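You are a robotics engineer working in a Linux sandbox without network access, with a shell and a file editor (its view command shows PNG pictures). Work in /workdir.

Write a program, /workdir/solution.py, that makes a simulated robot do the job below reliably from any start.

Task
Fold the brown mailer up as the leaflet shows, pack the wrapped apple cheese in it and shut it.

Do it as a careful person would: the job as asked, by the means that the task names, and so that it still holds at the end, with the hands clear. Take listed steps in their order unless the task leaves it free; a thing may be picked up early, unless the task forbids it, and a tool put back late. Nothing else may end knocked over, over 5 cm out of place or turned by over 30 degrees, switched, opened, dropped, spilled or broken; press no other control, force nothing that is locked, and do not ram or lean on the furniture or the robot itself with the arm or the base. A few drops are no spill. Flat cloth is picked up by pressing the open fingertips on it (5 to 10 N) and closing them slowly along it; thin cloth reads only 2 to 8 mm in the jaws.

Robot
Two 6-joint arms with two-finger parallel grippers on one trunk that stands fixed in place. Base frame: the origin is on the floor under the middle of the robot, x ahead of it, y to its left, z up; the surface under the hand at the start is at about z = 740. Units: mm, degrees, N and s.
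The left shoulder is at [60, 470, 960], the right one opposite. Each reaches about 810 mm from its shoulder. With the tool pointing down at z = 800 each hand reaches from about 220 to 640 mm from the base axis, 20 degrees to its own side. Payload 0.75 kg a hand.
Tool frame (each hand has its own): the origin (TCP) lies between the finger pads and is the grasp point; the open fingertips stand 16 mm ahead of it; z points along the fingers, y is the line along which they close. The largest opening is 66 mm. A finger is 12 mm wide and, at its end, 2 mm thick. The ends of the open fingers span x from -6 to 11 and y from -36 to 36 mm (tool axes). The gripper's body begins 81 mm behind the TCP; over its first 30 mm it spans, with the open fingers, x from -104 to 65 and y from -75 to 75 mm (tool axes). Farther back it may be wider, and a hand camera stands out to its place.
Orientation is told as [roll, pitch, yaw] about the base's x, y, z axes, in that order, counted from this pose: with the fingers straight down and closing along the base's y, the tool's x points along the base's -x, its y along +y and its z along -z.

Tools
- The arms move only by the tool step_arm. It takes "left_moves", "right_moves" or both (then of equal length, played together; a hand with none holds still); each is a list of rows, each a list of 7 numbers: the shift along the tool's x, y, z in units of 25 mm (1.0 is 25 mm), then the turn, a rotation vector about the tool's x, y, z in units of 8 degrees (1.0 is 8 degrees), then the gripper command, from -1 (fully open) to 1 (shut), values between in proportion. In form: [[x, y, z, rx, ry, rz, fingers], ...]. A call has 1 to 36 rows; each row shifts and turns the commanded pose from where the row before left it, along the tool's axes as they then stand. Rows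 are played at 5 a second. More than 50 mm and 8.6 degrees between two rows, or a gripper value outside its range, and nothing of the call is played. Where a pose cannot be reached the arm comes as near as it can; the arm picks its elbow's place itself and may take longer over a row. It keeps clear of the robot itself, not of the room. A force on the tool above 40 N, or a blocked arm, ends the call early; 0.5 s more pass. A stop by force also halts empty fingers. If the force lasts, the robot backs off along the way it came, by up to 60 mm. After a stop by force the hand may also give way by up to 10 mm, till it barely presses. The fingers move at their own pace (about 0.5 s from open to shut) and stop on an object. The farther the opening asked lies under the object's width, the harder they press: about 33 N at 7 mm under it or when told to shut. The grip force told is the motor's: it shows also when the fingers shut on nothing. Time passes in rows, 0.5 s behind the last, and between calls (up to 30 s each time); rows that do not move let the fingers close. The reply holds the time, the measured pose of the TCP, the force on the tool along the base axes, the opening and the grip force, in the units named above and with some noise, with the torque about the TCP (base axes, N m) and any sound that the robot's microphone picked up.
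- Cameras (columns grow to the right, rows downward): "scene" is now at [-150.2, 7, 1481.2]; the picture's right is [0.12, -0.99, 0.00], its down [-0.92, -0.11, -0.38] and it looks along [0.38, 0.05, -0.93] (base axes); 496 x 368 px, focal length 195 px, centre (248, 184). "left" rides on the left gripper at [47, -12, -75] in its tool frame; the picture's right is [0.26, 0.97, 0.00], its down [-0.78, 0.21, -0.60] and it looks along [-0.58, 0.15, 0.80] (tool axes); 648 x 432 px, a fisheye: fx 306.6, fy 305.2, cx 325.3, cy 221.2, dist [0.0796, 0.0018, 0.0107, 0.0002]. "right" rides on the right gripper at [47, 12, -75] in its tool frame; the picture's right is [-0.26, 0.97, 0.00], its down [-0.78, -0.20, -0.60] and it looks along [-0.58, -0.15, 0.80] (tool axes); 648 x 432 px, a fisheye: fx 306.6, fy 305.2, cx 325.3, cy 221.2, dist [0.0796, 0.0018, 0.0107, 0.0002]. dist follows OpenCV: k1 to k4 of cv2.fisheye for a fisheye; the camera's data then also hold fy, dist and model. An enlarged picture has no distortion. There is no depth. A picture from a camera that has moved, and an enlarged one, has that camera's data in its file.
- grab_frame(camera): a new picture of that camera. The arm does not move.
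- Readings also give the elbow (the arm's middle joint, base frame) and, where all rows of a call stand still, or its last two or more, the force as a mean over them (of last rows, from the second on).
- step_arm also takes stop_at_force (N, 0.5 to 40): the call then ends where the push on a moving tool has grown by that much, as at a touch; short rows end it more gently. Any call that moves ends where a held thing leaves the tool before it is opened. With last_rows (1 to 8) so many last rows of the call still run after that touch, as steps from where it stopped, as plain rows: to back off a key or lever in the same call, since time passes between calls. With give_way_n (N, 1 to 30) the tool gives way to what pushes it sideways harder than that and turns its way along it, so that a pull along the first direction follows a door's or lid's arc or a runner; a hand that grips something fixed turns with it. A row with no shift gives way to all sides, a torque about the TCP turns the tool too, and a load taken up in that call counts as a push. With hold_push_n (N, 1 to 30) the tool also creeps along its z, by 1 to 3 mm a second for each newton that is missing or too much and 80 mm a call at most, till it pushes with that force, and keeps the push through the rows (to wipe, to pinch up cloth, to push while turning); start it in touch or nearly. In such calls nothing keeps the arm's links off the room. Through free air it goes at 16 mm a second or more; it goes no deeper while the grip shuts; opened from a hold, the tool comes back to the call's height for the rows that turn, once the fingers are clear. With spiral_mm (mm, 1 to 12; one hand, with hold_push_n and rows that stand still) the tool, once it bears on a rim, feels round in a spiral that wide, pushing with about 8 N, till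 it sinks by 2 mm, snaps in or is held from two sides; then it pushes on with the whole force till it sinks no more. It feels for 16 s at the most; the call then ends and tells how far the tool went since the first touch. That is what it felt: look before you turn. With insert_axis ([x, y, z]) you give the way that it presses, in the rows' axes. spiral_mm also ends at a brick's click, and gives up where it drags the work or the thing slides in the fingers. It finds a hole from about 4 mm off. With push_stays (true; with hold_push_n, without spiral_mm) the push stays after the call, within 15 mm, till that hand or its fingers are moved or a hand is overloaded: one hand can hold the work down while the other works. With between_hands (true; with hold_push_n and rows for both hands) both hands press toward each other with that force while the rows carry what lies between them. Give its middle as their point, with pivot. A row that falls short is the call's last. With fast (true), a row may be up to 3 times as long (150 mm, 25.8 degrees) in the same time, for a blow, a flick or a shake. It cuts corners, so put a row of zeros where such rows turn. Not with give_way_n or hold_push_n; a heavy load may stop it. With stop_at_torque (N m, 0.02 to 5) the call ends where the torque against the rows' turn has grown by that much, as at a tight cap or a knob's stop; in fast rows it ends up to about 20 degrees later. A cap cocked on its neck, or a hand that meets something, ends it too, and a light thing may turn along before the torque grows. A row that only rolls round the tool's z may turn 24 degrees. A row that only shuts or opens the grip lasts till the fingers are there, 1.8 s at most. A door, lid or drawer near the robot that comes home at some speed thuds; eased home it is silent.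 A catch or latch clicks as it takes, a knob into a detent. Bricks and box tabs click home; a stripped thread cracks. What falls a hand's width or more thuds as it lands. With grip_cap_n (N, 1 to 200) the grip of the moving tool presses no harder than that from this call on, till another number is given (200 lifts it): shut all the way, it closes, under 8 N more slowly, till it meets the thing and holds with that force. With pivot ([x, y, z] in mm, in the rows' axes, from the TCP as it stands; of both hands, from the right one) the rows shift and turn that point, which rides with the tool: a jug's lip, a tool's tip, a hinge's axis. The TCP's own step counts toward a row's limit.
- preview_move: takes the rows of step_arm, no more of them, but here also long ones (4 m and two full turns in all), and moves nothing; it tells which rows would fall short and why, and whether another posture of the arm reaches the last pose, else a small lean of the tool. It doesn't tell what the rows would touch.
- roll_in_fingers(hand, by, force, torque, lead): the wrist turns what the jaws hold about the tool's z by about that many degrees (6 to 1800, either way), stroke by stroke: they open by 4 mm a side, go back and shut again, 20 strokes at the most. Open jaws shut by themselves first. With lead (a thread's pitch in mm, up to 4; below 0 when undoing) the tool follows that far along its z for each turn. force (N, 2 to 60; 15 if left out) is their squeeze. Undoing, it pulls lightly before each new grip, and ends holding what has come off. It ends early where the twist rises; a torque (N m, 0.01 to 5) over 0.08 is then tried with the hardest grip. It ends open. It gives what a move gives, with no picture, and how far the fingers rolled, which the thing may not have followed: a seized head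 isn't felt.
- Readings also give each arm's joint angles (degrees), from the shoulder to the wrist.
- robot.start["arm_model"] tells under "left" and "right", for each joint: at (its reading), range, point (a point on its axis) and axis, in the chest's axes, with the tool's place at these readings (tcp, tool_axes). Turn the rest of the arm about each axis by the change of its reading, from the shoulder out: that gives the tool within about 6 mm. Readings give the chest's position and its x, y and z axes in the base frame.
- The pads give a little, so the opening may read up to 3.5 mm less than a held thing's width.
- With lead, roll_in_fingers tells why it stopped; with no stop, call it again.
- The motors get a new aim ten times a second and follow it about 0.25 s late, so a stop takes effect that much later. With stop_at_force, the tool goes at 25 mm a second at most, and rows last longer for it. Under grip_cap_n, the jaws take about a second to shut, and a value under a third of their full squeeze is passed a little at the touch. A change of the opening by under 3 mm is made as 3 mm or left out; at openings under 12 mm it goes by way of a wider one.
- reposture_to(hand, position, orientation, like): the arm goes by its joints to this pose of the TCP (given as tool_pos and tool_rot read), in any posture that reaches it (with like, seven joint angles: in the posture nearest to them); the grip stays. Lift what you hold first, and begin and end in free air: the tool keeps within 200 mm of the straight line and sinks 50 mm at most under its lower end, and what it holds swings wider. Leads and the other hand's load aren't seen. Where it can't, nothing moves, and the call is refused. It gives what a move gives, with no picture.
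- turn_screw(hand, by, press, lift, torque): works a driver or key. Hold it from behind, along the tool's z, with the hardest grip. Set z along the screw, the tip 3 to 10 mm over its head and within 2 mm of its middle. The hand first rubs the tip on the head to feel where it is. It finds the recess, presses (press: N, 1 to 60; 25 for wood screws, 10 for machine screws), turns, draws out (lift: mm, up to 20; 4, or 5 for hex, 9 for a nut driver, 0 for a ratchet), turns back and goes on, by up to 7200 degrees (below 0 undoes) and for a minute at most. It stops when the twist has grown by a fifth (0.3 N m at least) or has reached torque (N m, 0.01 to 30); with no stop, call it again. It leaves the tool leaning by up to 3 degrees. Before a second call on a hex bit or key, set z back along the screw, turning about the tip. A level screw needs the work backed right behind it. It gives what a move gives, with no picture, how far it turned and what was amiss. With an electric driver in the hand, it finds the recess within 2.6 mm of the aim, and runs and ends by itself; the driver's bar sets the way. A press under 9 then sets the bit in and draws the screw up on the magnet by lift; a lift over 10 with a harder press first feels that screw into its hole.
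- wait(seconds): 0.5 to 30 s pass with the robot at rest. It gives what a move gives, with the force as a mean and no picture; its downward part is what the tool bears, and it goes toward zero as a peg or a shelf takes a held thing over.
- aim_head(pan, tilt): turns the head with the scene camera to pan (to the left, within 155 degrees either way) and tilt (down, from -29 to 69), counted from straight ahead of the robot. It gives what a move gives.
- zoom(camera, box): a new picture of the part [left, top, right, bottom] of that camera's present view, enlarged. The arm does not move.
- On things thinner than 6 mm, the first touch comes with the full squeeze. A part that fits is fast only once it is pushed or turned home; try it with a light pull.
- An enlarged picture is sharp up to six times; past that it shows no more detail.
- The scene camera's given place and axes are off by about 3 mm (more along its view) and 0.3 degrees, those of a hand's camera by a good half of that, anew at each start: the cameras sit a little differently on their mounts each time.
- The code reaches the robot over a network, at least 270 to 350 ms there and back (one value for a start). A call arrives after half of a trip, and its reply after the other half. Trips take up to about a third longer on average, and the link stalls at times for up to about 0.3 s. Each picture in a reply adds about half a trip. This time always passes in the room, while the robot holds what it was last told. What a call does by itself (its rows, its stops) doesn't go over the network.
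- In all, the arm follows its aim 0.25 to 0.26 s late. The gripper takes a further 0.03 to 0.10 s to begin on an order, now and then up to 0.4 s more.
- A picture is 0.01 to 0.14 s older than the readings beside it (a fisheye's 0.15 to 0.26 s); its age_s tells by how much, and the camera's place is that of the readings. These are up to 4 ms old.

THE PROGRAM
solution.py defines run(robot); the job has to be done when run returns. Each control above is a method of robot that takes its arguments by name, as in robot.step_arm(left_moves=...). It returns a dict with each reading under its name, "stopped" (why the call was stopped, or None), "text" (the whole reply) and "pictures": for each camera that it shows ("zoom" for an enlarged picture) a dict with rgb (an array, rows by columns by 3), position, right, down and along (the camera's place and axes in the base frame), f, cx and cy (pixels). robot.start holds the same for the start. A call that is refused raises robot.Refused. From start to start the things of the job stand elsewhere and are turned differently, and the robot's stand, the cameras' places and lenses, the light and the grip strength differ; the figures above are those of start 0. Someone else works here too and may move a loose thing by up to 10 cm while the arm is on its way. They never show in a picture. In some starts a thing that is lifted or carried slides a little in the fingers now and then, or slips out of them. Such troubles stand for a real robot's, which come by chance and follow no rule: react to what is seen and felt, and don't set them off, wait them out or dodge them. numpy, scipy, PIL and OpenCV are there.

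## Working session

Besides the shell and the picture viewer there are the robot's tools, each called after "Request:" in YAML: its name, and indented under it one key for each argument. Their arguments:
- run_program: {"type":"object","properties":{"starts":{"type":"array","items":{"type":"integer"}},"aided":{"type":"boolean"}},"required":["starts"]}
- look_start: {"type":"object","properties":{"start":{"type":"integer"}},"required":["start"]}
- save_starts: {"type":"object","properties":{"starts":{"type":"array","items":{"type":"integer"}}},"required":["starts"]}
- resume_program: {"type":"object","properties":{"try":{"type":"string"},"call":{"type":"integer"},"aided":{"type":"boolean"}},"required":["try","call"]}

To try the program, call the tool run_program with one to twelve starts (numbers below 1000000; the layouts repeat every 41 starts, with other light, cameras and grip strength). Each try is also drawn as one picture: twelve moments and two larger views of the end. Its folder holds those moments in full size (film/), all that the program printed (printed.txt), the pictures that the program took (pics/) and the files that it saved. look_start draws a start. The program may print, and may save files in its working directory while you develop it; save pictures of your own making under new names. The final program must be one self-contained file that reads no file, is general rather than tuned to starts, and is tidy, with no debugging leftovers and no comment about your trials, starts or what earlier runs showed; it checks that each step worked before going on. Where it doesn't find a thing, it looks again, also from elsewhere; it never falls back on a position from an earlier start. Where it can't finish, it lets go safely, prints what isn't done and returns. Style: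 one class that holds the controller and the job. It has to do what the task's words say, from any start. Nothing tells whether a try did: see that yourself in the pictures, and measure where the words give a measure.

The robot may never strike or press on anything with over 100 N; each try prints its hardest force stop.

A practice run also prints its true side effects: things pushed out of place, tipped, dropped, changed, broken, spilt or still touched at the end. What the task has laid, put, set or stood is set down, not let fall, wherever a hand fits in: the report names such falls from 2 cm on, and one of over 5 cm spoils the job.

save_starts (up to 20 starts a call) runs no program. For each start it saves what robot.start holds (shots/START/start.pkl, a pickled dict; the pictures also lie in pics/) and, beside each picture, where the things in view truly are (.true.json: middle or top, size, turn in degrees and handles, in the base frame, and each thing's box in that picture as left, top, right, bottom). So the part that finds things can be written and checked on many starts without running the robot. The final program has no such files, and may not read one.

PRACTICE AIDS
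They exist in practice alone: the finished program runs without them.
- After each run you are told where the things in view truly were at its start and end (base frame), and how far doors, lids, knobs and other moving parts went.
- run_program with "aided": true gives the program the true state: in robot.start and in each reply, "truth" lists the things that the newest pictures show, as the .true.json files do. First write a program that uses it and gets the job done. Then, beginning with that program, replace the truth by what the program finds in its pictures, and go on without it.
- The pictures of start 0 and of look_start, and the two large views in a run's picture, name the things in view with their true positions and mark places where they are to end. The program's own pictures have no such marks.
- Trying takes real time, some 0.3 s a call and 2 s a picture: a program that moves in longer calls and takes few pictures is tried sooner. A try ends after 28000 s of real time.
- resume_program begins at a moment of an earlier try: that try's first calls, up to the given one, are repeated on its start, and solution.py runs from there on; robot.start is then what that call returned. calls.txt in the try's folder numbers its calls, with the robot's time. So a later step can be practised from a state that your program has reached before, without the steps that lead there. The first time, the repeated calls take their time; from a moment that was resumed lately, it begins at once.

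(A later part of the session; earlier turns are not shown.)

```bash
cd /workdir && sed -n 1,420p core.py
```

```text
"""Fold a roll-end mailer, pack the cheese in it and shut it, with two soft-jointed arms."""
import re

import cv2
import numpy as np
from scipy.optimize import least_squares
from scipy.spatial.transform import Rotation

LEFT, RIGHT = 1, -1
HAND = {LEFT: 'left', RIGHT: 'right'}
TABLE = 740.0                 # height of the table top
HALF = 1.4                    # half the card's thickness
TIP = 16.0                    # from the TCP to the fingertips
OPEN = 66.0                   # largest opening of the fingers


def vec(*values):
    return np.array(values, float)


def turn(x, y, z):
    """Rotation matrix of a rotation vector in degrees."""
    return Rotation.from_rotvec([x, y, z], degrees=True).as_matrix()


def turn_of(matrix):
    return Rotation.from_matrix(matrix).as_rotvec(degrees=True)


def polar(angle):
    return vec(np.cos(np.radians(angle)), np.sin(np.radians(angle)))


# ---------------------------------------------------------------- the arms

DOWN = np.diag([-1.0, 1.0, -1.0])
JOINT_AXES = vec((0, 0, 1), (0, 1, 0), (0, 1, 0), (1, 0, 0), (0, 1, 0), (1, 0, 0))
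JOINT_STEPS = vec((60, -470, 960), (0, 0, 0), (60, 0, 300), (300, 0, 0), (0, 0, 0), (0, 0, 0))
FLANGE = vec((0, 0, 1), (0, 1, 0), (-1, 0, 0))
WRIST_TO_TCP = 199.8
JOINT_LOW = vec(-170, -100, 8, -170, 4, -170)
JOINT_HIGH = vec(170, 68, 174, 170, 122, 170)
STIFFNESS = np.radians(vec(65, 230, 230, 60, 90, 15))            # N m per degree
CALIBRATION_SPREAD = vec(1, 1, 1, 3, 3, 4, 5, 5, 5, 2, 2, 2)     # joint zeros, shift of the arm, shift of its camera


def mirror(side):
    """Takes what is written for the left hand to the given hand."""
    return np.diag([1.0, side, 1.0])


def to_world(place, point, side=LEFT):
    """A point in the frame of a thing on the table, written for its left side, in the robot's frame."""
    return vec(place['x'], place['y'], TABLE) + point @ mirror(side) @ turn(0, 0, -place['heading'])


def from_world(place, point, side=LEFT):
    return (point - vec(place['x'], place['y'], TABLE)) @ turn(0, 0, place['heading']) @ mirror(side)


def aim(azimuth, dip, roll=0, lean=0):
    """Tool axes pointing to azimuth, dip below level, rolled about z, then leant about the closing line."""
    return turn(0, 0, azimuth) @ turn(0, dip - 90, 0) @ DOWN @ turn(0, 0, roll) @ turn(0, lean, 0)


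def arm_chain(side, joints):
    """TCP, tool axes, and the origin and axis of each joint."""
    point, axes, origins, hinges = np.zeros(3), np.eye(3), [], []
    rotations = Rotation.from_rotvec(JOINT_AXES * (joints - vec(0, 0, 90, 0, 0, 0))[:, None], degrees=True)
    for step, axis, rotation in zip(JOINT_STEPS, JOINT_AXES, rotations.as_matrix()):
        point = point + axes @ step
        origins.append(point)
        hinges.append(axes @ axis)
        axes = axes @ rotation
    flip = mirror(-side)
    return (flip @ (point + axes[:, 0] * WRIST_TO_TCP), flip @ axes @ FLANGE @ flip,
            origins @ flip, -side * (hinges @ flip))


def arm_joints(side, point, axes):
    """Joint angles for a tool pose, or None where the arm does not reach it."""
    flip = mirror(-side)
    axes = flip @ axes @ flip
    wrist = flip @ point - axes[:, 2] * WRIST_TO_TCP - JOINT_STEPS[0]
    upper, fore = np.linalg.norm(JOINT_STEPS[2]), JOINT_STEPS[3, 0]
    cosine = (wrist @ wrist - upper ** 2 - fore ** 2) / (2 * upper * fore)
    if abs(cosine) > 1:
        return None
    bend, crook = np.arccos(cosine), np.arctan2(JOINT_STEPS[2, 0], JOINT_STEPS[2, 2])
    lift = np.arctan2(np.hypot(*wrist[:2]), wrist[2]) - np.arctan2(fore * np.sin(bend), upper + fore * cosine)
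    first = np.degrees([np.arctan2(wrist[1], wrist[0]), lift - crook, bend + crook])
    rest = (turn(0, 0, first[0]) @ turn(0, first[1] + first[2] - 90, 0)).T @ axes @ FLANGE.T
    joints = np.r_[first, np.degrees([np.arctan2(rest[1, 0], -rest[2, 0]), np.arccos(np.clip(rest[0, 0], -1, 1)),
                                      np.arctan2(rest[0, 1], rest[0, 2])])]
    return joints if (joints > JOINT_LOW).all() and (joints < JOINT_HIGH).all() else None


def servo_lead(side, joints, sense, force):
    """How far the joints' aim must lead them against sag, friction and a force exerted by the fingertips."""
    point, axes, origins, hinges = arm_chain(side, joints)

    def torque(at, load):
        return np.cross(hinges, at - origins) @ load / 1000

    weight = (torque(origins[2], vec(0, 0, 9.8)) * (np.arange(6) < 2) + torque(origins[3], vec(0, 0, 2.9))
              + torque(point + axes @ vec(-10, 0, -110), vec(0, 0, 8.8)))
    friction = vec(0.3, 0.1 * abs(weight[1]), 0.62, 0.25, 0.3, 0.4)
    return (weight * vec(0, 0.15, 0.16, 0.4, 0.4, 0) + friction * sense
            + torque(point + axes[:, 2] * TIP, force) / STIFFNESS)


def row_between(start, end):
    """The row of step_arm that leads from one commanded pose and opening to the next."""
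    shift, twist = (end[0] - start[0]) @ start[1], turn_of(start[1].T @ end[1])
    return [*(shift / 25).tolist(), *(twist / 8).tolist(), float(np.clip(1 - 2 * end[2] / OPEN, -1, 1))]


# ---------------------------------------------------------------- the blank
# Mailer frame: origin under the middle of the base, x toward the lid, y to the left.

def cut_blank():
    """For each panel: its parent, a point and the axis of its crease, and its outline in the flat blank."""
    def whole(half):
        return half + [(x, -y) for x, y in half[::-1]]

    panels = {
        'base': (None, (0, 0, 0), (0, 0, 1), whole([(-61.5, 98.2), (61.5, 98.2)])),
        'front': ('base', (-61.5, 0, 0), (0, 1, 0),
                  whole([(-113.5, 1), (-116.5, 8), (-124.5, 11.5), (-124.5, 95), (-61.5, 95)])),
        'back': ('base', (61.5, 0, 0), (0, -1, 0), whole([(61.5, 95), (124.4, 95)])),
        'lid': ('back', (124.4, 0, 0), (0, -1, 0), whole([(124.4, 87), (244.1, 87)])),
        'tuck': ('lid', (244.1, 0, 0), (0, -1, 0),
                 whole([(244.1, 82.5), (284, 82.5), (293, 80), (299.6, 73.5), (302, 64.5)]))}
    ear = [(65, 95), (65, 148), (68.5, 152), (107, 152), (120, 128), (122, 95)]
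    flaps = [
        ('front ear', 'front', [(-x, y) for x, y in ear]),
        ('back ear', 'back', ear),
        ('outer', 'base', [(-63, 98.2), (-63, 161.4), (63, 161.4), (63, 98.2)]),
        ('top', '{} outer', [(-58.5, 161.4), (-58.5, 168.1), (58.5, 168.1), (58.5, 161.4)]),
        ('inner', '{} top', [(-58.5, 168.1), (-56, 229), (-45, 229), (-43, 232), (-22, 232), (-20, 229), (20, 229),
                             (22, 232), (43, 232), (45, 229), (56, 229), (58.5, 168.1)]),
        ('wing', 'lid', [(126.4, 87), (128.4, 95), (133.4, 105), (141.3, 115), (152.5, 125), (178.5, 141),
                         (219.5, 141), (238, 87)])]
    for side, hand in HAND.items():
        for name, parent, outline in flaps:
            panels[f'{hand} {name}'] = (parent.format(hand), (0, side * outline[0][1], 0), (side, 0, 0),
                                        [(x, side * y) for x, y in outline])
    return panels


def trace_blank():
    """Points along all panel edges with their outward normals and panels, and a stencil of each panel."""
    points, normals, owners, stencils = [], [], [], []
    for index, (_, _, _, outline) in enumerate(BLANK.values()):
        outline = vec(*outline)
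        if cv2.contourArea(outline.astype('f4'), True) < 0:
            outline = outline[::-1]
        stencil = np.zeros(STENCIL_SIZE, np.uint8)
        cv2.fillPoly(stencil, [np.round((outline + STENCIL_ORIGIN)[:, ::-1] * 32).astype('i4')], 1, shift=4)
        stencils.append(stencil)
        for start, end in zip(outline, np.roll(outline, -1, 0)):
            length = np.linalg.norm(end - start)
            count = int(length / 5)
            for share in (np.arange(count) + 0.5) / max(count, 1):
                points.append([*(start + share * (end - start)), 0])
                normals.append(np.cross([*(end - start), 0], (0, 0, 1)) / length)
                owners.append(index)
    return vec(*points), vec(*normals), np.array(owners), stencils


BLANK = cut_blank()
PANELS = list(BLANK)
STENCIL_ORIGIN, STENCIL_SIZE = vec(140, 250), (920, 1000)       # two cells to the millimetre
EDGE_POINTS, EDGE_NORMALS, EDGE_PANELS, STENCILS = trace_blank()


def panel_frames(mailer):
    """Axes and origins that take each panel from the flat blank to where it is; mailer holds place and angles."""
    axes, origins = [], []
    for name, (parent, point, axis, _) in BLANK.items():
        if parent is None:
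            axes.append(turn(0, 0, mailer['heading']))
            origins.append(vec(mailer['x'], mailer['y'], TABLE + HALF))
        else:
            above, fold = PANELS.index(parent), turn(*vec(*axis) * mailer.get(name, 0))
            axes.append(axes[above] @ fold)
            origins.append(origins[above] + axes[above] @ (point - fold @ point))
    return vec(*axes), vec(*origins)


def spot(panel, point, angles):
    """Where a point of the flat blank (its z counted from the card's middle) gets to in the mailer frame."""
    axes, origins = panel_frames({'x': 0, 'y': 0, 'heading': 0, **angles})
    return axes[PANELS.index(panel)] @ point + origins[PANELS.index(panel)] - vec(0, 0, TABLE)


def first_hits(frames, eye, targets):
    """For rays from the eye through the targets: the first panel met (-1 for none) and how far before the target."""
    rays = targets - eye
    nearest, met = np.full(len(rays), np.inf), np.full(len(rays), -1)
    for index, (axes, origin) in enumerate(zip(*frames)):
        start, way = (eye - origin) @ axes, rays @ axes
        share = -start[2] / np.where(abs(way[:, 2]) < 1e-9, 1e-9, way[:, 2])
        cell = np.round((start[:2] + share[:, None] * way[:, :2] + STENCIL_ORIGIN) * 2)
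        cell = np.clip(cell, 0, vec(*STENCIL_SIZE) - 1).astype(int)
        hit = (share > 0) & (share < nearest) & (STENCILS[index][cell[:, 0], cell[:, 1]] > 0)
        nearest[hit], met[hit] = share[hit], index
    return met, (1 - nearest) * np.linalg.norm(rays, axis=1)


def panel_edges(frames, eye):
    """The edge points as seen from the eye (on the rim that bounds the card), their normals and tangents."""
    axes, origins = frames[0][EDGE_PANELS], frames[1][EDGE_PANELS]
    points = np.einsum('nij,nj->ni', axes, EDGE_POINTS) + origins
    normals, faces = np.einsum('nij,nj->ni', axes, EDGE_NORMALS), axes[:, :, 2]
    rim = -np.sign(((points - eye) * faces).sum(1) * ((points - eye) * normals).sum(1))
    return points + HALF * rim[:, None] * faces, normals, np.cross(faces, normals)


# ---------------------------------------------------------------- pictures

def make_view(picture):
    """A picture's camera, with its brightness, redness and the masks of card and of table."""
    rgb = cv2.GaussianBlur(np.asarray(picture['rgb'], 'f4'), (0, 0), 0.8) + 4
    red, green, blue = rgb.transpose(2, 0, 1)
    redness, yellowness = (red - green) / (red + green), (green - blue) / (green + blue)
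    return {'eye': vec(*picture['position']), 'axes': vec(picture['right'], picture['down'], picture['along']).T,
            'focus': vec(picture['f'], picture.get('fy') or picture['f']), 'centre': vec(picture['cx'], picture['cy']),
            'fisheye': picture.get('dist'), 'rgb': rgb, 'light': rgb.mean(2), 'redness': redness,
            'card': ((redness > 0.035) & (yellowness > 0.05)).astype('f4'),
            'wrap': ((redness > -0.03) & (rgb.max(2) > 0.5 * np.percentile(rgb.max(2), 90))).astype('f4'),
            'table': ((redness < -0.03) & (yellowness > -0.02)).astype('f4')}


def shifted(view, about, change):
    """The view with its camera shifted by change[:3] and turned by change[3:] about a point."""
    rotation = turn(*change[3:])
    return {**view, 'eye': about + change[:3] + rotation @ (view['eye'] - about), 'axes': rotation @ view['axes']}


def project(view, points):
    local = (points - view['eye']) @ view['axes']
    if view['fisheye'] is None:
        scale = 1 / np.maximum(local[..., 2], 1e-3)
    else:
        radius = np.maximum(np.hypot(local[..., 0], local[..., 1]), 1e-9)
        angle = np.arctan2(radius, local[..., 2])
        scale = angle * np.polyval([*view['fisheye'][::-1], 1], angle ** 2) / radius
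    return local[..., :2] * scale[..., None] * view['focus'] + view['centre']


def sample(image, pixels):
    """The image's values at these pixels, zero outside it."""
    grid = np.clip(pixels.reshape(-1, pixels.shape[-2], 2), -9, 9999).astype('f4')
    values = cv2.remap(image, grid, None, cv2.INTER_LINEAR, borderMode=cv2.BORDER_CONSTANT, borderValue=0)
    return values.reshape(pixels.shape[:-1] + image.shape[2:])


def across(view, points, normals, tangents):
    """Pixels of edge points and the picture's unit directions that lead outward across the edge."""
    pixels = project(view, points)
    outward = (project(view, points + tangents * 0.2) - pixels)[:, ::-1] * (1, -1)
    outward *= np.sign(((project(view, points + normals * 0.2) - pixels) * outward).sum(1))[:, None]
    return pixels, outward / (np.linalg.norm(outward, axis=1)[:, None] + 1e-9)


def find_rims(view, inside, pixels, outward, span):
    """Across each edge point: how far off the thing ends and the table begins, and whether it was found."""
    steps = np.arange(-span - 4, span + 4.1, 0.5)
    lines = pixels[:, None] + steps[None, :, None] * outward[:, None]
    thing, table, redness = sample(view[inside], lines), sample(view['table'], lines), sample(view['redness'], lines)
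    strength = np.minimum(thing[:, :-16], table[:, 16:]) * (redness[:, 6:-10] - redness[:, 10:-6])
    best = (strength * np.exp(-0.5 * (steps[8:-8] / span) ** 2)).argmax(1)
    return steps[8:-8][best], strength[np.arange(len(best)), best] > 0.025


def fit_edges(pixels_of, measure, spread, spans, start=None):
    """Fits parameters, held near zero by their spread, so that modelled edges fall on the picture's edges.

    Returns them, their information matrix, and how many edge points agree and were found.
    """
    values = np.zeros(len(spread)) if start is None else vec(*start)
    prior = np.diag(1 / np.square(spread))
    for span in spans:
        chosen, outward, offsets = measure(values, span)
        pixels = pixels_of(values)[chosen]
        slopes = np.stack([((pixels_of(values + 0.01 * unit)[chosen] - pixels) * outward).sum(1) / 0.01
                           for unit in np.eye(len(values))], 1)
        step, noise = np.zeros(len(values)), max(span / 5, 0.8)
        for _ in range(6):
            weights = 0.25 / (noise ** 2 + (offsets - slopes @ step) ** 2)
            information = slopes.T @ (slopes * weights[:, None]) + prior
            step = np.linalg.solve(information, slopes.T @ (weights * offsets) - prior @ values)
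        values = values + step
    return values, information, int((abs(offsets - slopes @ step) < 1.5).sum()), len(offsets)


def fit_camera(view, mailer, about, spread, span):
    """The shift and turn of a camera that lay the mailer's outline on its picture."""
    frames = panel_frames(mailer)
    points, normals, tangents = panel_edges(frames, view['eye'])
    free = first_hits(frames, view['eye'], points + 3 * normals)[0] < 0
    points, normals, tangents = points[free], normals[free], tangents[free]

    def pixels_of(change):
        return project(shifted(view, about, change), points)

    def measure(change, reach):
        pixels, outward = across(shifted(view, about, change), points, normals, tangents)
        offsets, found = find_rims(view, 'card', pixels, outward, reach)
        return found, outward[found], offsets[found]

    spans = [max(round(span * share), 4) for share in (1, 1, 0.8, 0.6, 0.4, 0.25, 0.15, 0.1, 0, 0)]
    return fit_edges(pixels_of, measure, spread, spans)


MAP_CELL = 4.0
MAP_X, MAP_Y = np.meshgrid(np.arange(-100, 1100, MAP_CELL), np.arange(-800, 900, MAP_CELL), indexing='ij')


def table_map(view, mask, height=0):
    """One of the view's masks as seen from straight above."""
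    return sample(view[mask], project(view, np.stack([MAP_X, MAP_Y, np.full_like(MAP_X, TABLE + height)], -1)))


def match_shape(evidence, outlines, headings):
    """Where a flat shape with table all round it matches a map best, and how well (1 at best)."""
    reach, best = int((max(np.linalg.norm(outline, axis=1).max() for outline in outlines) + 25) / MAP_CELL), (None, -1)
    for heading in headings:
        shape = np.zeros((2 * reach + 1,) * 2, np.uint8)
        for outline in outlines:
            corners = outline @ turn(0, 0, heading)[:2, :2].T / MAP_CELL + reach
            cv2.fillPoly(shape, [np.round(corners[:, ::-1]).astype('i4')], 1)
        border = cv2.dilate(shape, np.ones((11, 11), np.uint8)) - shape
        pattern = (shape / shape.sum() - border / border.sum()).astype('f4') / 2
        score = cv2.filter2D(evidence, -1, pattern, borderType=cv2.BORDER_CONSTANT)
        cell = np.unravel_index(score.argmax(), score.shape)
        if score[cell] > best[1]:
            best = {'x': MAP_X[cell], 'y': MAP_Y[cell], 'heading': float(heading)}, score[cell]
    return best


def match_blank(view):
    outlines = [vec(*panel[3]) for panel in BLANK.values()]
    return match_shape(table_map(view, 'card') - table_map(view, 'table'), outlines, range(-180, 180, 4))


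CHEESE = vec(120, 55, 32)
CHEESE_ROUNDING = 0.6         # how far its rounded edges lie inside a sharp block's


def match_cheese(view, mailer):
    outline = vec((1, 1), (1, -1), (-1, -1), (-1, 1)) * (CHEESE[:2] + 8) / 2
    evidence = table_map(view, 'wrap', CHEESE[2] / 2) - table_map(view, 'table', CHEESE[2] / 2)
    cells = np.stack([MAP_X.ravel(), MAP_Y.ravel(), np.full(MAP_X.size, TABLE + CHEESE[2] / 2)], 1)
    evidence[first_hits(panel_frames(mailer), view['eye'], cells)[0].reshape(MAP_X.shape) >= 0] = -0.5
    return match_shape(evidence, [outline], range(-90, 90, 5))


def fit_cheese(view, cheese, span):
    """Lays the outline of the cheese on its picture; also tells how many edge points agree."""
    eye, points, normals, tangents = from_world(cheese, view['eye']) - vec(0, 0, CHEESE[2] / 2), [], [], []
    for along in range(3):
        first, second = np.delete(np.eye(3), along, 0)
        for one, other in ((first, second), (first, -second), (-first, second), (-first, -second)):
            corner = (one + other) * CHEESE / 2
            if ((eye - corner) @ one > 0) != ((eye - corner) @ other > 0):
                for distance in np.arange(6 - CHEESE[along] / 2, CHEESE[along] / 2 - 5, 3):
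                    points.append(corner - CHEESE_ROUNDING * (one + other) + np.eye(3)[along] * distance
                                  + vec(0, 0, CHEESE[2] / 2))
                    normals.append(one + other)
                    tangents.append(np.eye(3)[along])

    def placed(change):
        return {name: cheese[name] + step for name, step in zip(('x', 'y', 'heading'), change)}

    def pixels_of(change):
        return project(view, to_world(placed(change), vec(*points)))

    def measure(change, reach):
        back = turn(0, 0, -placed(change)['heading'])
        pixels, outward = across(view, to_world(placed(change), vec(*points)), normals @ back, tangents @ back)
        offsets, found = find_rims(view, 'wrap', pixels, outward, reach)
        return found, outward[found], offsets[found]

    change, _, agree, _ = fit_edges(pixels_of, measure, vec(15, 15, 8), [span, span, span // 2, 6, 5])
    return placed(change), agree


# ---------------------------------------------------------------- the job

ROBOT = {'x': 0.0, 'y': 0.0, 'heading': 0.0}
FLAT_X, WORK_X = 345.0, 385.0  # how far ahead the base lies while the blank is flat, and later
STANDBY = (0, 270, 120), aim(-90, 60, -90)
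CHEESE_GRIP = aim(0, 80)
CHEESE_HOLD = 7.0             # height of the fingertips on the cheese
WALL_GRIP, WALL_LEAN = -31.0, -8.0     # where and how leant the fingers work on a side wall, to clear the lid
GENTLE = 6.0                  # squeeze that leaves no dent


class Stopped(Exception):
    """A move was cut short."""


class MailerJob:
    """Controls the two arms and does the job with them."""

    def __init__(self, robot):
        self.robot = robot
        self.readings = robot.start
        self.scene = make_view(robot.start['pictures']['scene'])
        self.scene_error = (np.zeros(3), np.zeros(6))
        self.mailer = self.cheese = None
        self.calibration = {side: np.zeros(12) for side in HAND}
        self.sightings = {side: [] for side in HAND}
        self.command = {}                                           # pose that each arm was last told
        self.joints = {}                                            # joint angles that each arm is meant to have
        self.sense = {side: np.zeros(6) for side in HAND}           # which way each joint last turned
        self.trim = {side: np.zeros(6) for side in HAND}
        self.load = {side: np.zeros(3) for side in HAND}
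```

```bash
cd /workdir && sed -n 420,1067p core.py | head -c 29500
```

```text
        self.load = {side: np.zeros(3) for side in HAND}
        self.opening = {side: OPEN for side in HAND}

    # ------------------------------------------------------------ readings

    def call(self, tool, **arguments):
        reply = getattr(self.robot, tool)(**arguments)
        if 'left_tool_pos' in reply:
            self.readings = reply
        return reply

    def read(self, side, name):
        return np.array(self.readings[f'{HAND[side]}_{name}'], float)

    def read_pose(self, side):
        return self.read(side, 'tool_pos'), Rotation.from_euler('xyz', self.read(side, 'tool_rot'), True).as_matrix() @ DOWN

    def read_joints(self, side):
        return np.delete(self.read(side, 'joint angles'), 2)

    def true_pose(self, side, joints=None, calibration=None):
        joints = self.read_joints(side) if joints is None else joints
        calibration = self.calibration[side] if calibration is None else calibration
        point, axes = arm_chain(side, joints + calibration[:6])[:2]
        return point + calibration[6:9], axes

    def joints_for(self, side, point, axes):
        joints = arm_joints(side, point - self.calibration[side][6:9], axes)
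        if joints is None:
            raise RuntimeError(f'the {HAND[side]} hand cannot reach {np.round(point)}')
        return joints - self.calibration[side][:6]

    # ------------------------------------------------------------ motion

    def at(self, side, point, axes, opening=0, finger=0, force=(0, 0, 0), free=False, place=None):
        """A waypoint that puts a fingertip (1 or -1; 0 for between them) at a point of the mailer frame.

        It is written for the left hand; force is what the tip is to exert; free ones are reached by the joints.
        """
        place = place or self.mailer
        frame = turn(0, 0, place['heading']) @ mirror(side)
        tool = frame @ axes @ mirror(side)
        tip = to_world(place, point, side)
        return {'point': tip - tool @ vec(0, side * finger * opening / 2, TIP), 'tip': tip, 'axes': tool,
                'opening': opening, 'force': frame @ force, 'free': free}

    def fingertip(self, side, finger=0, place=None):
        """Where a fingertip truly is, in the mailer frame as written for the left hand."""
        point, axes = self.true_pose(side)
        tip = point + axes @ vec(0, side * finger * self.read(side, 'width') / 2, TIP)
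        return from_world(place or self.mailer, tip, side)

    def plan(self, side, way, pace):
        """Joint angles, opening and force for each row of a way."""
        joints, opening, force, steps = self.joints[side], self.opening[side], self.load[side], []
        for goal in way:
            point, axes = self.true_pose(side, joints)
            end = self.joints_for(side, goal['point'], goal['axes'])
            twist = turn_of(axes.T @ goal['axes'])
            count = 1 + int(max(np.linalg.norm(goal['point'] - point) / pace, np.linalg.norm(twist) / min(6.5, pace / 2),
                                np.linalg.norm(goal['force'] - force) / 5, goal['free'] * abs(end - joints).max() / 9))
            for share in np.arange(1, count + 1) / count:
                between = joints + share * (end - joints) if goal['free'] else self.joints_for(
                    side, point + share * (goal['point'] - point), axes @ turn(*share * twist))
                steps.append((between, opening + share * (goal['opening'] - opening),
                              force + share * (goal['force'] - force)))
            joints, opening, force = end, goal['opening'], goal['force']
        return steps

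    def poses_for(self, side, joints, opening, force):
        """The commanded poses (mostly one) and openings that take an arm on to these joint angles."""
        self.sense[side] = np.clip(self.sense[side] + (joints - self.joints[side]) / 0.15, -1, 1)
        lead = servo_lead(side, joints, self.sense[side], force) + self.trim[side]
        point, axes = arm_chain(side, joints + lead)[:2]
        last_point, last_axes = self.command[side]
        twist = turn_of(last_axes.T @ axes)
        count = 1 + int(max(np.linalg.norm(point - last_point) / 48, np.linalg.norm(twist) / 8.4))
        self.command[side] = point, axes
        self.joints[side], self.opening[side], self.load[side] = joints, opening, force
        return [(last_point + share * (point - last_point), last_axes @ turn(*share * twist), opening)
                for share in np.arange(1, count + 1) / count]

    def move(self, ways, pace=25, rest=0, **options):
        """Plays a list of waypoints for each hand named; pace is the length of a row."""
        plans = {side: self.plan(side, way, pace) for side, way in ways.items()}
        for side in ways:
            self.trim[side] = np.zeros(6)
        self.play(plans, rest, **options)

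    def play(self, plans, rest=0, carrying=False, **options):
        """Sends the rows. Card that slips off a finger ends a call too, but only a lost load ends the move."""
        poses = {side: [(*self.command[side], self.opening[side])] for side in plans}
        for index in range(max(map(len, plans.values())) + rest):
            for side, steps in plans.items():
                poses[side] += self.poses_for(side, *steps[min(index, len(steps) - 1)])
            total = max(map(len, poses.values())) - 1
            for way in poses.values():
                way += way[-1:] * (total + 1 - len(way))
        done = 0
        while done < total:
            reply = self.call('step_arm', **options, **{
                HAND[side] + '_moves': [row_between(*pair) for pair in zip(way[done:done + 36], way[done + 1:])]
                for side, way in poses.items()})
            if not reply['stopped'] and 'out of reach' not in reply['text']:
                done += 36
            elif 'held thing' in str(reply['stopped']) and not carrying:
                row = re.search(r'row (\d+)', reply['stopped'])
                done = min(done + (int(row[1]) if row else 36), total)
                for side in HAND:
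                    self.command_pose(side, *(poses[side][done][:2] if side in poses else self.command[side]))
            else:
                self.resume_from_readings()
                raise Stopped(reply['stopped'])

    def resume_from_readings(self):
        """After a stop the arms are told to stay where they are."""
        for side in HAND:
            self.command[side], self.joints[side] = self.read_pose(side), self.read_joints(side)
            self.load[side], self.trim[side] = np.zeros(3), np.zeros(6)

    def settle(self, *sides, within=1.5):
        """Trims the command of hands in free air until they stand where they are meant to."""
        for _ in range(3):
            plans = {}
            for side in sides:
                meant, found = self.true_pose(side, self.joints[side])[0], self.true_pose(side)[0]
                if np.linalg.norm(meant - found) > within:
                    miss = self.joints[side] - self.read_joints(side)
                    miss[3::2] = 0
                    self.sense[side] = np.where(abs(miss) > 0.15, np.sign(miss), self.sense[side])
                    self.trim[side] = self.trim[side] + 0.6 * miss
                    plans[side] = [(self.joints[side], self.opening[side], self.load[side])]
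            if not plans:
                return
            self.play(plans)

    def command_pose(self, side, point, axes):
        """Commands a pose outright, which after a stop makes the command known again."""
        joints = arm_joints(side, point, axes)
        self.call('reposture_to', hand=HAND[side], position=list(point),
                  orientation=list(Rotation.from_matrix(axes @ DOWN).as_euler('xyz', True)),
                  like=list(np.insert(self.read_joints(side) if joints is None else joints, 2, 0)))

    def reposture(self, side, point, axes):
        """Takes a hand by its joints to a pose as read."""
        self.command_pose(side, point, axes)
        self.command[side], self.joints[side] = (point, axes), arm_joints(side, point, axes)
        self.load[side], self.trim[side] = np.zeros(3), np.zeros(6)

    # ------------------------------------------------------------ looking

    def zoom(self, point, size):
        """An enlarged scene picture, size millimetres wide, round a point."""
        middle = project(self.scene, point)
        half = self.scene['focus'][0] * size / 2 / ((point - self.scene['eye']) @ self.scene['axes'][:, 2]) * vec(1, 0.742)
        limit = vec(*self.scene['light'].shape[::-1])
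        middle = np.clip(middle, half, limit - half)
        reply = self.call('zoom', camera='scene', box=[int(value) for value in np.r_[middle - half, middle + half]])
        return shifted(make_view(reply['pictures']['zoom']), *self.scene_error)

    def survey(self):
        """A new picture of the whole table."""
        self.scene = make_view(self.call('grab_frame', camera='scene')['pictures']['scene'])
        return shifted(self.scene, *self.scene_error)

    def find_blank(self, level=False):
        """Finds the flat blank; with level, it also serves to set the scene camera's height and tilt right."""
        self.mailer, score = match_blank(self.survey())
        view = self.zoom(to_world(self.mailer, (85, 0, 0)), 680)
        about = to_world(self.mailer, (0, 0, 0))
        spread = vec(12, 12, 6, 0.3, 0.3, 4) if level else vec(12, 12, 0.01, 0.001, 0.001, 4)
        change, _, agree, _ = fit_camera(view, self.mailer, about, spread, 14)
        self.mailer = {'x': about[0] - change[0], 'y': about[1] - change[1], 'heading': self.mailer['heading'] - change[5]}
        if level:
            self.scene_error = to_world(self.mailer, (0, 0, 0)), change * vec(0, 0, 1, 1, 1, 0)
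        return score > 0.35 and agree > 80

    def find_cheese(self):
        rough, score = match_cheese(self.survey(), self.mailer)
        self.cheese, agree = fit_cheese(self.zoom(to_world(rough, (0, 0, 16)), 380), rough, 24)
        return score > 0.5 and agree > 40

    def hand_view(self, side):
        """A hand's picture, with the camera placed as the calibration has it, and its mount on the tool."""
        view = make_view(self.call('grab_frame', camera=HAND[side])['pictures'][HAND[side]])
        point, axes = self.read_pose(side)
        mount = (view['eye'] - point) @ axes, axes.T @ view['axes']
        eye, axes = self.camera_pose(side, self.read_joints(side), mount, self.calibration[side])
        return {**view, 'eye': eye, 'axes': axes}, mount

    def camera_pose(self, side, joints, mount, calibration):
        point, axes = self.true_pose(side, joints, calibration)
        return point + axes @ (mount[0] + calibration[9:]), axes @ mount[1]

    def sight(self, side):
        """Finds from the blank in a hand's picture where that hand truly is, and refits the arm's calibration."""
        view, mount = self.hand_view(side)
        about, doubt = self.true_pose(side)[0], 1 / (1 + len(self.sightings[side]))
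        change, information, agree, found = fit_camera(view, self.mailer, about, vec(10, 10, 10, 4, 4, 4), 12 + 45 * doubt)
        if agree < 60 or agree < 0.8 * found:
            return False
        seen = shifted(view, about, change)
        spread = np.linalg.inv(information) + np.diag(vec(0.7, 0.7, 0.7, 0.15, 0.15, 0.15) ** 2)
        self.sightings[side].append((self.read_joints(side), mount, seen['eye'], seen['axes'], about - view['eye'],
                                     np.linalg.inv(np.linalg.cholesky(spread))))
        self.calibration[side] = least_squares(lambda values: self.sighting_errors(side, values), self.calibration[side],
                                               loss='soft_l1', f_scale=2).x
        return True

    def sighting_errors(self, side, calibration):
        errors = [calibration / CALIBRATION_SPREAD]
        for joints, mount, seen_eye, seen_axes, lever, weight in self.sightings[side]:
            eye, axes = self.camera_pose(side, joints, mount, calibration)
            rotation = axes @ seen_axes.T
            errors.append(weight @ np.r_[eye - seen_eye + rotation @ lever - lever, turn_of(rotation)])
        return np.concatenate(errors)

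    # ------------------------------------------------------------ common moves

    def reaches(self, side, *way):
        return all(arm_joints(side, goal['point'] - self.calibration[side][6:9], goal['axes']) is not None for goal in way)

    def rest_way(self, side):
        return [self.at(side, (280, 470, 200), aim(0, 90), OPEN, free=True, place=ROBOT)]

    def press(self, points, axes, force, opening=0, finger=0):
        """Sets fingertips down, each hand on its point of the card, and presses there; tells where they stand."""
        points = {side: vec(*point, 2 * HALF + 6.5 * abs(axes[2, 0])) for side, point in points.items()}
        self.move({side: [self.at(side, point + vec(0, 0, 5), axes, opening, finger)] for side, point in points.items()})
        self.settle(*points)
        self.move({side: [self.at(side, point, axes, opening, finger, (0, 0, -6))] for side, point in points.items()}, pace=4)
        points = {side: self.fingertip(side, finger) for side in points}
        self.move({side: [self.at(side, point, axes, opening, finger, (0, 0, -force))] for side, point in points.items()})
        return points

    def squeeze(self, sides, opening, cap=200):
        self.play({side: [(self.joints[side], opening, self.load[side])] for side in sides}, rest=3, grip_cap_n=cap)

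    def lift(self, *sides, height=40):
        """Takes hands straight up."""
        poses = {side: self.true_pose(side) for side in sides}
        self.move({side: [{'point': point + vec(0, 0, rise), 'axes': axes, 'opening': self.opening[side],
                           'force': np.zeros(3), 'free': False} for rise in (2, height)]
                   for side, (point, axes) in poses.items()})

    # ------------------------------------------------------------ making room

    def get_ready(self):
        """Takes both hands out of the view and finds the blank, the cheese and the places to work at."""
        for side in HAND:
            goal = self.rest_way(side)[0]
            self.reposture(side, goal['point'], goal['axes'])
        self.call('aim_head', pan=5, tilt=60)
        if not self.find_blank(level=True):
            raise RuntimeError('the blank was not found')
        if not self.find_cheese():
            raise RuntimeError('the cheese was not found')
        self.choose_places()

    def choose_places(self):
        """Where on the free table the blank is to lie, and where the cheese is to wait."""
        view = shifted(self.scene, *self.scene_error)
        cells = np.stack([MAP_X, MAP_Y, np.full_like(MAP_X, TABLE)], -1)
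        free = table_map(view, 'table') > 0.5
        free |= first_hits(panel_frames(self.mailer), view['eye'], cells.reshape(-1, 3))[0].reshape(free.shape) >= 0
        free |= (abs(from_world(self.cheese, cells)[..., :2] - (12, 0)) < (88, 50)).all(-1)
        free = cv2.morphologyEx(free.astype(np.uint8), cv2.MORPH_CLOSE, np.ones((5, 5), np.uint8))
        lane = (MAP_Y > -90) & (MAP_Y < self.mailer['y'] + 90)
        far = np.min(MAP_X[lane & (MAP_X > 520) & (free == 0)], initial=MAP_X.max())
        self.bench = {'x': float(np.clip(far - 325, 290, FLAT_X)), 'y': 0.0, 'heading': 0.0}
        room = cv2.erode(free, np.ones((int(160 / MAP_CELL), int(110 / MAP_CELL)), np.uint8)) > 0
        room &= (MAP_Y < -215) & (MAP_X < 610) & ((MAP_X > 570) | (MAP_Y < -420))
        if not room.any():
            raise RuntimeError('there is no room for the cheese')
        cell = np.unravel_index(np.where(room, np.hypot(MAP_X - 590, MAP_Y + 330), np.inf).argmin(), room.shape)
        self.waiting = {'x': MAP_X[cell], 'y': MAP_Y[cell], 'heading': 0.0}

    def sight_from_afar(self, side):
        """A first calibration of a hand, from wherever it can see the blank."""
        shoulder = JOINT_STEPS[0, :2] * (1, -side)
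        way = vec(self.mailer['x'] + 40, self.mailer['y']) - shoulder
        place = {**self.mailer, 'heading': np.degrees(np.arctan2(way[1], way[0]))}
        for distance in range(60, 400, 30):
            goal = self.at(side, (-distance, 0, 150), aim(0, 80), OPEN, free=True, place=place)
            if self.reaches(side, goal):
                self.move({side: [goal]}, pace=45)
                if self.find_blank() and self.sight(side):
                    return
        raise RuntimeError(f'the {HAND[side]} hand does not see the blank')

    def grasp_cheese(self):
        """Looks at the cheese from just above it until it lies as expected, then takes it by its long sides."""
        for _ in range(5):
            place = self.cheese
            self.move({RIGHT: [self.at(RIGHT, (0, 0, 110), CHEESE_GRIP, OPEN, free=True, place=place),
                               self.at(RIGHT, (0, 0, 55), CHEESE_GRIP, OPEN, place=place)]}, pace=35)
            self.settle(RIGHT)
            view = self.hand_view(RIGHT)[0]
            seen, agree = fit_cheese(view, place, 40)
            if agree < 30:
                self.lift(RIGHT, height=100)
                self.move({RIGHT: self.rest_way(RIGHT)}, pace=45)
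                self.find_cheese()
                continue
            self.cheese = seen
            if np.hypot(seen['x'] - place['x'], seen['y'] - place['y']) > 20:
                continue
            self.move({RIGHT: [self.at(RIGHT, (0, 0, 42), CHEESE_GRIP, OPEN, place=seen)]})
            self.settle(RIGHT, within=1.2)
            self.move({RIGHT: [self.at(RIGHT, (0, 0, CHEESE_HOLD), CHEESE_GRIP, OPEN, place=seen)]}, pace=10)
            self.squeeze([RIGHT], 0, GENTLE)
            if self.holds_cheese():
                return
            self.squeeze([RIGHT], OPEN)
            self.lift(RIGHT, height=70)
        raise RuntimeError('the cheese could not be taken')

    def holds_cheese(self):
        return abs(self.read(RIGHT, 'width') - CHEESE[1]) < 7

    def clear_cheese(self):
        """Moves the cheese, close over the table, to where it is out of the way of the folding."""
        self.sight_from_afar(RIGHT)
        for _ in range(4):
            self.grasp_cheese()
            start = self.cheese
            corner = {**start, 'y': min(start['y'], self.waiting['y']), 'heading': 0}
            self.move({RIGHT: [self.at(RIGHT, (0, 0, CHEESE_HOLD + height), CHEESE_GRIP, force=(0, 0, 2.5), place=place)
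                               for place, height in ((start, 10), (corner, 10), (self.waiting, 10))]}, pace=20)
            self.move({RIGHT: [self.at(RIGHT, (0, 0, CHEESE_HOLD - 1), CHEESE_GRIP, place=self.waiting)]}, pace=5)
            self.squeeze([RIGHT], OPEN)
            self.lift(RIGHT, height=70)
            self.move({RIGHT: self.rest_way(RIGHT)}, pace=45)
            if self.find_cheese() and np.hypot(*(self.cheese[key] - self.waiting[key] for key in 'xy')) < 30:
                return
        raise RuntimeError('the cheese could not be moved aside')

    def slide(self, points, stations):
        """Presses fingertips on the mailer and draws it over the table by way of these places."""
        axes = turn(0, 0, -self.mailer['heading']) @ aim(-40, 80, -40)
        self.move({side: [self.at(side, (*point, 28), axes)] for side, point in points.items()})
        points = self.press(points, axes, 12)
        ways, last = {side: [] for side in points}, self.mailer
        for place in stations:
            for side, point in points.items():
                way = (to_world(place, point, side) - to_world(last, point, side)) @ turn(0, 0, place['heading']) @ mirror(side)
                force = 4 * way / max(np.linalg.norm(way), 8) + vec(0, 0, -12)
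                ways[side].append(self.at(side, point, axes, force=force, place=place))
            last = place
        self.move(ways, pace=15)
        self.lift(*points)

    def place_blank(self):
        """Draws the blank to the middle with the left hand and squares it up with both."""
        for _ in range(6):
            self.find_blank()
            off = np.hypot(self.mailer['x'] - self.bench['x'], self.mailer['y'] - self.bench['y'])
            if off < 15 and abs(self.mailer['heading']) < 3:
                return
            if off > 90:
                points = {LEFT: (np.clip(370 - self.mailer['x'], -30, 110), 60)}
            else:
                points = {side: (0, 135) for side in HAND}
            axes = turn(0, 0, -self.mailer['heading']) @ aim(-40, 80, -40)
            self.move({side: [self.at(side, (*point, 110), axes, OPEN, free=True)]
                       for side, point in points.items()}, pace=45)
            before = self.mailer
            self.find_blank()
            if np.hypot(*(self.mailer[key] - before[key] for key in 'xy')) > 10 or not all([self.sight(side) for side in points]):
                continue
            heading = 0 if len(points) == 2 else self.mailer['heading']
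            nearer = {**self.mailer, 'x': min(self.mailer['x'], self.bench['x'])}
            self.slide(points, [nearer, {**self.bench, 'heading': heading}])
            self.lift(*points, height=70)
        raise RuntimeError('the blank could not be laid in the middle')

    def calibrate(self):
        """Shows the blank to both hands in the postures that they will work in."""
        for point, axes in (((0, 140, 100), aim(-90, 85, -90)), ((0, 150, 70), aim(-90, 60, -90)),
                            ((0, 230, 60), aim(-90, 40, -90)), ((120, 170, 80), aim(-75, 45, -100)),
                            ((-10, 150, 110), aim(-20, 75, 10))):
            self.move({side: [self.at(side, point, axes, OPEN, free=True)] for side in HAND}, pace=40)
            self.find_blank()
            for side in HAND:
                self.sight(side)
        if min(map(len, self.sightings.values())) < 4:
            raise RuntimeError('the hands could not be calibrated')

    # ------------------------------------------------------------ folding

    def angle(self, name, side=None):
        return self.mailer.get(f'{HAND[side]} {name}' if side else name, 0)

    def stand_by(self, *sides):
        self.move({side: [self.at(side, *STANDBY, OPEN, free=True)] for side in sides or HAND}, pace=45)

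    def recover(self):
        """After a stop: lets go, draws both hands back and up, and makes their commands known again."""
        self.squeeze(HAND, OPEN)
        for way in ((0, 0, -50), None):
            try:
                if way:
                    poses = {side: self.true_pose(side) for side in HAND}
                    self.move({side: [{'point': point + axes @ way, 'axes': axes, 'opening': self.read(side, 'width'),
                                       'force': np.zeros(3), 'free': False}] for side, (point, axes) in poses.items()})
                else:
                    self.lift(*HAND, height=70)
            except Stopped:
                continue
        for side in HAND:
            goal = self.at(side, *STANDBY)
            self.reposture(side, goal['point'], goal['axes'])

    def hold(self, side, point, dip, opening, force=18):
        """Holds the mailer down with two fingertips."""
        axes = aim(-90, dip)
        self.move({side: [self.at(side, (point[0], point[1] + 40, 85), axes, opening, free=True),
                          self.at(side, (*point, 25), axes, opening)]}, pace=40)
        self.press({side: point}, axes, force, opening)

    def let_go(self, side):
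        self.lift(side, height=30)
        point = self.fingertip(side)
        self.move({side: [self.at(side, point + vec(0, 30, 50), aim(-90, 55), self.opening[side]),
                          self.at(side, *STANDBY, OPEN, free=True)]}, pace=40)

    def crease(self, sides, heel, outward, upright, angle):
        """Lifts a flat flap: one fingertip presses by its crease, the other grips its edge, and the hand tips over."""
        outward = vec(*outward, 0)
        finger = -int(np.sign(upright[:, 1] @ outward))

        def tipped(by):
            return turn(*by * np.cross(outward, (0, 0, 1))) @ upright

        def tip_over(angles):
            self.move({side: [{**self.at(side, heels[side], tipped(by), widths[side], finger, (0, 0, -17)), 'opening': 0}
                              for by in angles] for side in sides}, pace=10)

        self.move({side: [self.at(side, (*heel, 70), tipped(-1.9), OPEN, finger, free=True)] for side in sides}, pace=40)
        self.press({side: heel for side in sides}, tipped(-1.9), 17, OPEN, finger)
        self.note_crease(sides, finger)
        self.squeeze(sides, 0, 10)
        heels = {side: self.fingertip(side, finger) for side in sides}
        widths = {side: self.read(side, 'width') for side in sides}
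        self.note_crease(sides, finger)
        tip_over((-1.9, -1.9, -1.2, -0.7, 0, 1, 3, 7))
        self.note_crease(sides, finger)
        if all(self.read(side, 'width') > 52 for side in sides):
            widths = {side: self.read(side, 'width') for side in sides}
            tip_over((20, angle, angle, angle))
            self.note_crease(sides, finger, True)
            tip_over((20,))
        self.squeeze(sides, OPEN)
        self.lift(*sides, height=70)

    def note_crease(self, *a): pass

    def crease_inner_wall(self, side):
        self.crease([side], (0, 169), (0, 1), aim(0, 90), 45)
        self.stand_by(side)

    def crease_back_wall(self):
        self.crease(HAND, (60, 114), (1, 0), aim(-90, 83), 50)
        self.stand_by()

    def crease_front_wall(self):
        self.crease([LEFT], (-64, 70), (-1, 0), aim(-90, 90), 45)
        self.stand_by(LEFT)

    def behind_lid(self, side, angle, inset=72):
        axes = aim(np.interp(angle, (45, 90, 150), (-96, -110, -100)), np.interp(angle, (45, 100, 150), (16, 16, 36)),
                   np.interp(angle, (45, 100), (-35, 0)))
        return self.against(side, 'lid', (np.interp(angle, (70, 130), (150, 138)), inset), {'back': angle}, axes)

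    def swing_back_wall(self, side, peak, last, push, dwell=2):
        first = self.angle('back') - 12
        self.move({side: [{**self.behind_lid(side, first + 5, 190), 'free': True}, self.behind_lid(side, first, 160)]}, pace=40)
        self.move({side: [self.behind_lid(side, first, 112), self.behind_lid(side, first + 10)]}, pace=12)
        self.swing(side, lambda angle: self.behind_lid(side, angle), first + 10, peak, last, push, dwell)
        self.move({side: [self.behind_lid(side, last - 16), self.behind_lid(side, last - 16, 180)]})
        self.stand_by(side)

    def note_peak(self, side=LEFT): pass

    def raise_back_wall(self):
        self.hold(RIGHT, (-24, 20), 52, 50)
        self.swing_back_wall(LEFT, 92, 42, 3)
        self.let_go(RIGHT)

    def overbend_back_wall(self):
        self.hold(RIGHT, (-12, 152), 46, 62, 24)
        self.swing_back_wall(LEFT, 156, 88, 6, 20)
        self.let_go(RIGHT)

    def behind_front_wall(self, angle, inset=66):
        axes = aim(np.interp(angle, (30, 80), (-78, -84)), np.interp(angle, (30, 85), (26, 47)), -90)
        goal = self.against(LEFT, 'front', (-112, inset), {'front': angle}, axes, np.interp(angle, (40, 90), (OPEN, 20)), 1)
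        return {**goal, 'point': goal['point'] + vec(0, 0, max(TABLE + 6 - goal['tip'][2], 0))}

    def overbend_front_wall(self):
        self.hold(RIGHT, (37, -5), 50, 22)
        first = self.angle('front') - 12
        self.move({LEFT: [{**self.behind_front_wall(first + 25, 200), 'free': True}, self.behind_front_wall(first, 165)]}, pace=40)
        self.settle(LEFT)
        self.move({LEFT: [self.behind_front_wall(first, 115), self.behind_front_wall(first + 18)]}, pace=12)
        self.swing(LEFT, self.behind_front_wall, first + 18, 166, 84, 8, 20)
        self.move({LEFT: [self.behind_front_wall(68), self.behind_front_wall(60, 180)]})
        self.stand_by(LEFT)
        self.let_go(RIGHT)

    def draw_forward(self):
        points = {side: (0, 135) for side in HAND}
        axes = turn(0, 0, -self.mailer['heading']) @ aim(-40, 80, -40)
        self.move({side: [self.at(side, (*point, 90), axes, free=True)] for side, point in points.items()}, pace=45)
        self.slide(points, [{'x': WORK_X, 'y': 0, 'heading': 0}])
        self.lift(*points, height=50)
        self.stand_by()

    def swing(self, side, pose, first, peak, last, push, dwell=1.5):
        """Bends a panel: the hand follows pose(angle) up to the peak, pushing ever harder, and eases back."""
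        def stroke(start, end):
            way = []
            for angle in np.linspace(start, end, 2 + int(abs(end - start) / 8)):
                goal, ahead = pose(angle), pose(angle + 1)['tip']
                force = push * np.clip((angle - min(first, last) if end > start else angle - last) / (peak - last), 0, 1)
                way.append({**goal, 'force': force * (ahead - goal['tip']) / np.linalg.norm(ahead - goal['tip'])})
            return way

        self.move({side: stroke(first, peak)}, pace=12)
        self.call('wait', seconds=dwell)
        self.note_peak(side)
        self.move({side: stroke(peak, last)}, pace=16)

    def against(self, side, panel, point, angles, axes, opening=0, finger=0, gap=0):
        """A waypoint that lays a fingertip on the outer face of a panel, at a point of the flat blank."""
        middle = spot(panel, (*point, 0), angles)
        normal = spot(panel, (*point, -1), angles) - middle
        return self.at(side, middle + normal * (HALF + gap + abs(normal @ axes) @ (6, 1.5, 0)), 
```

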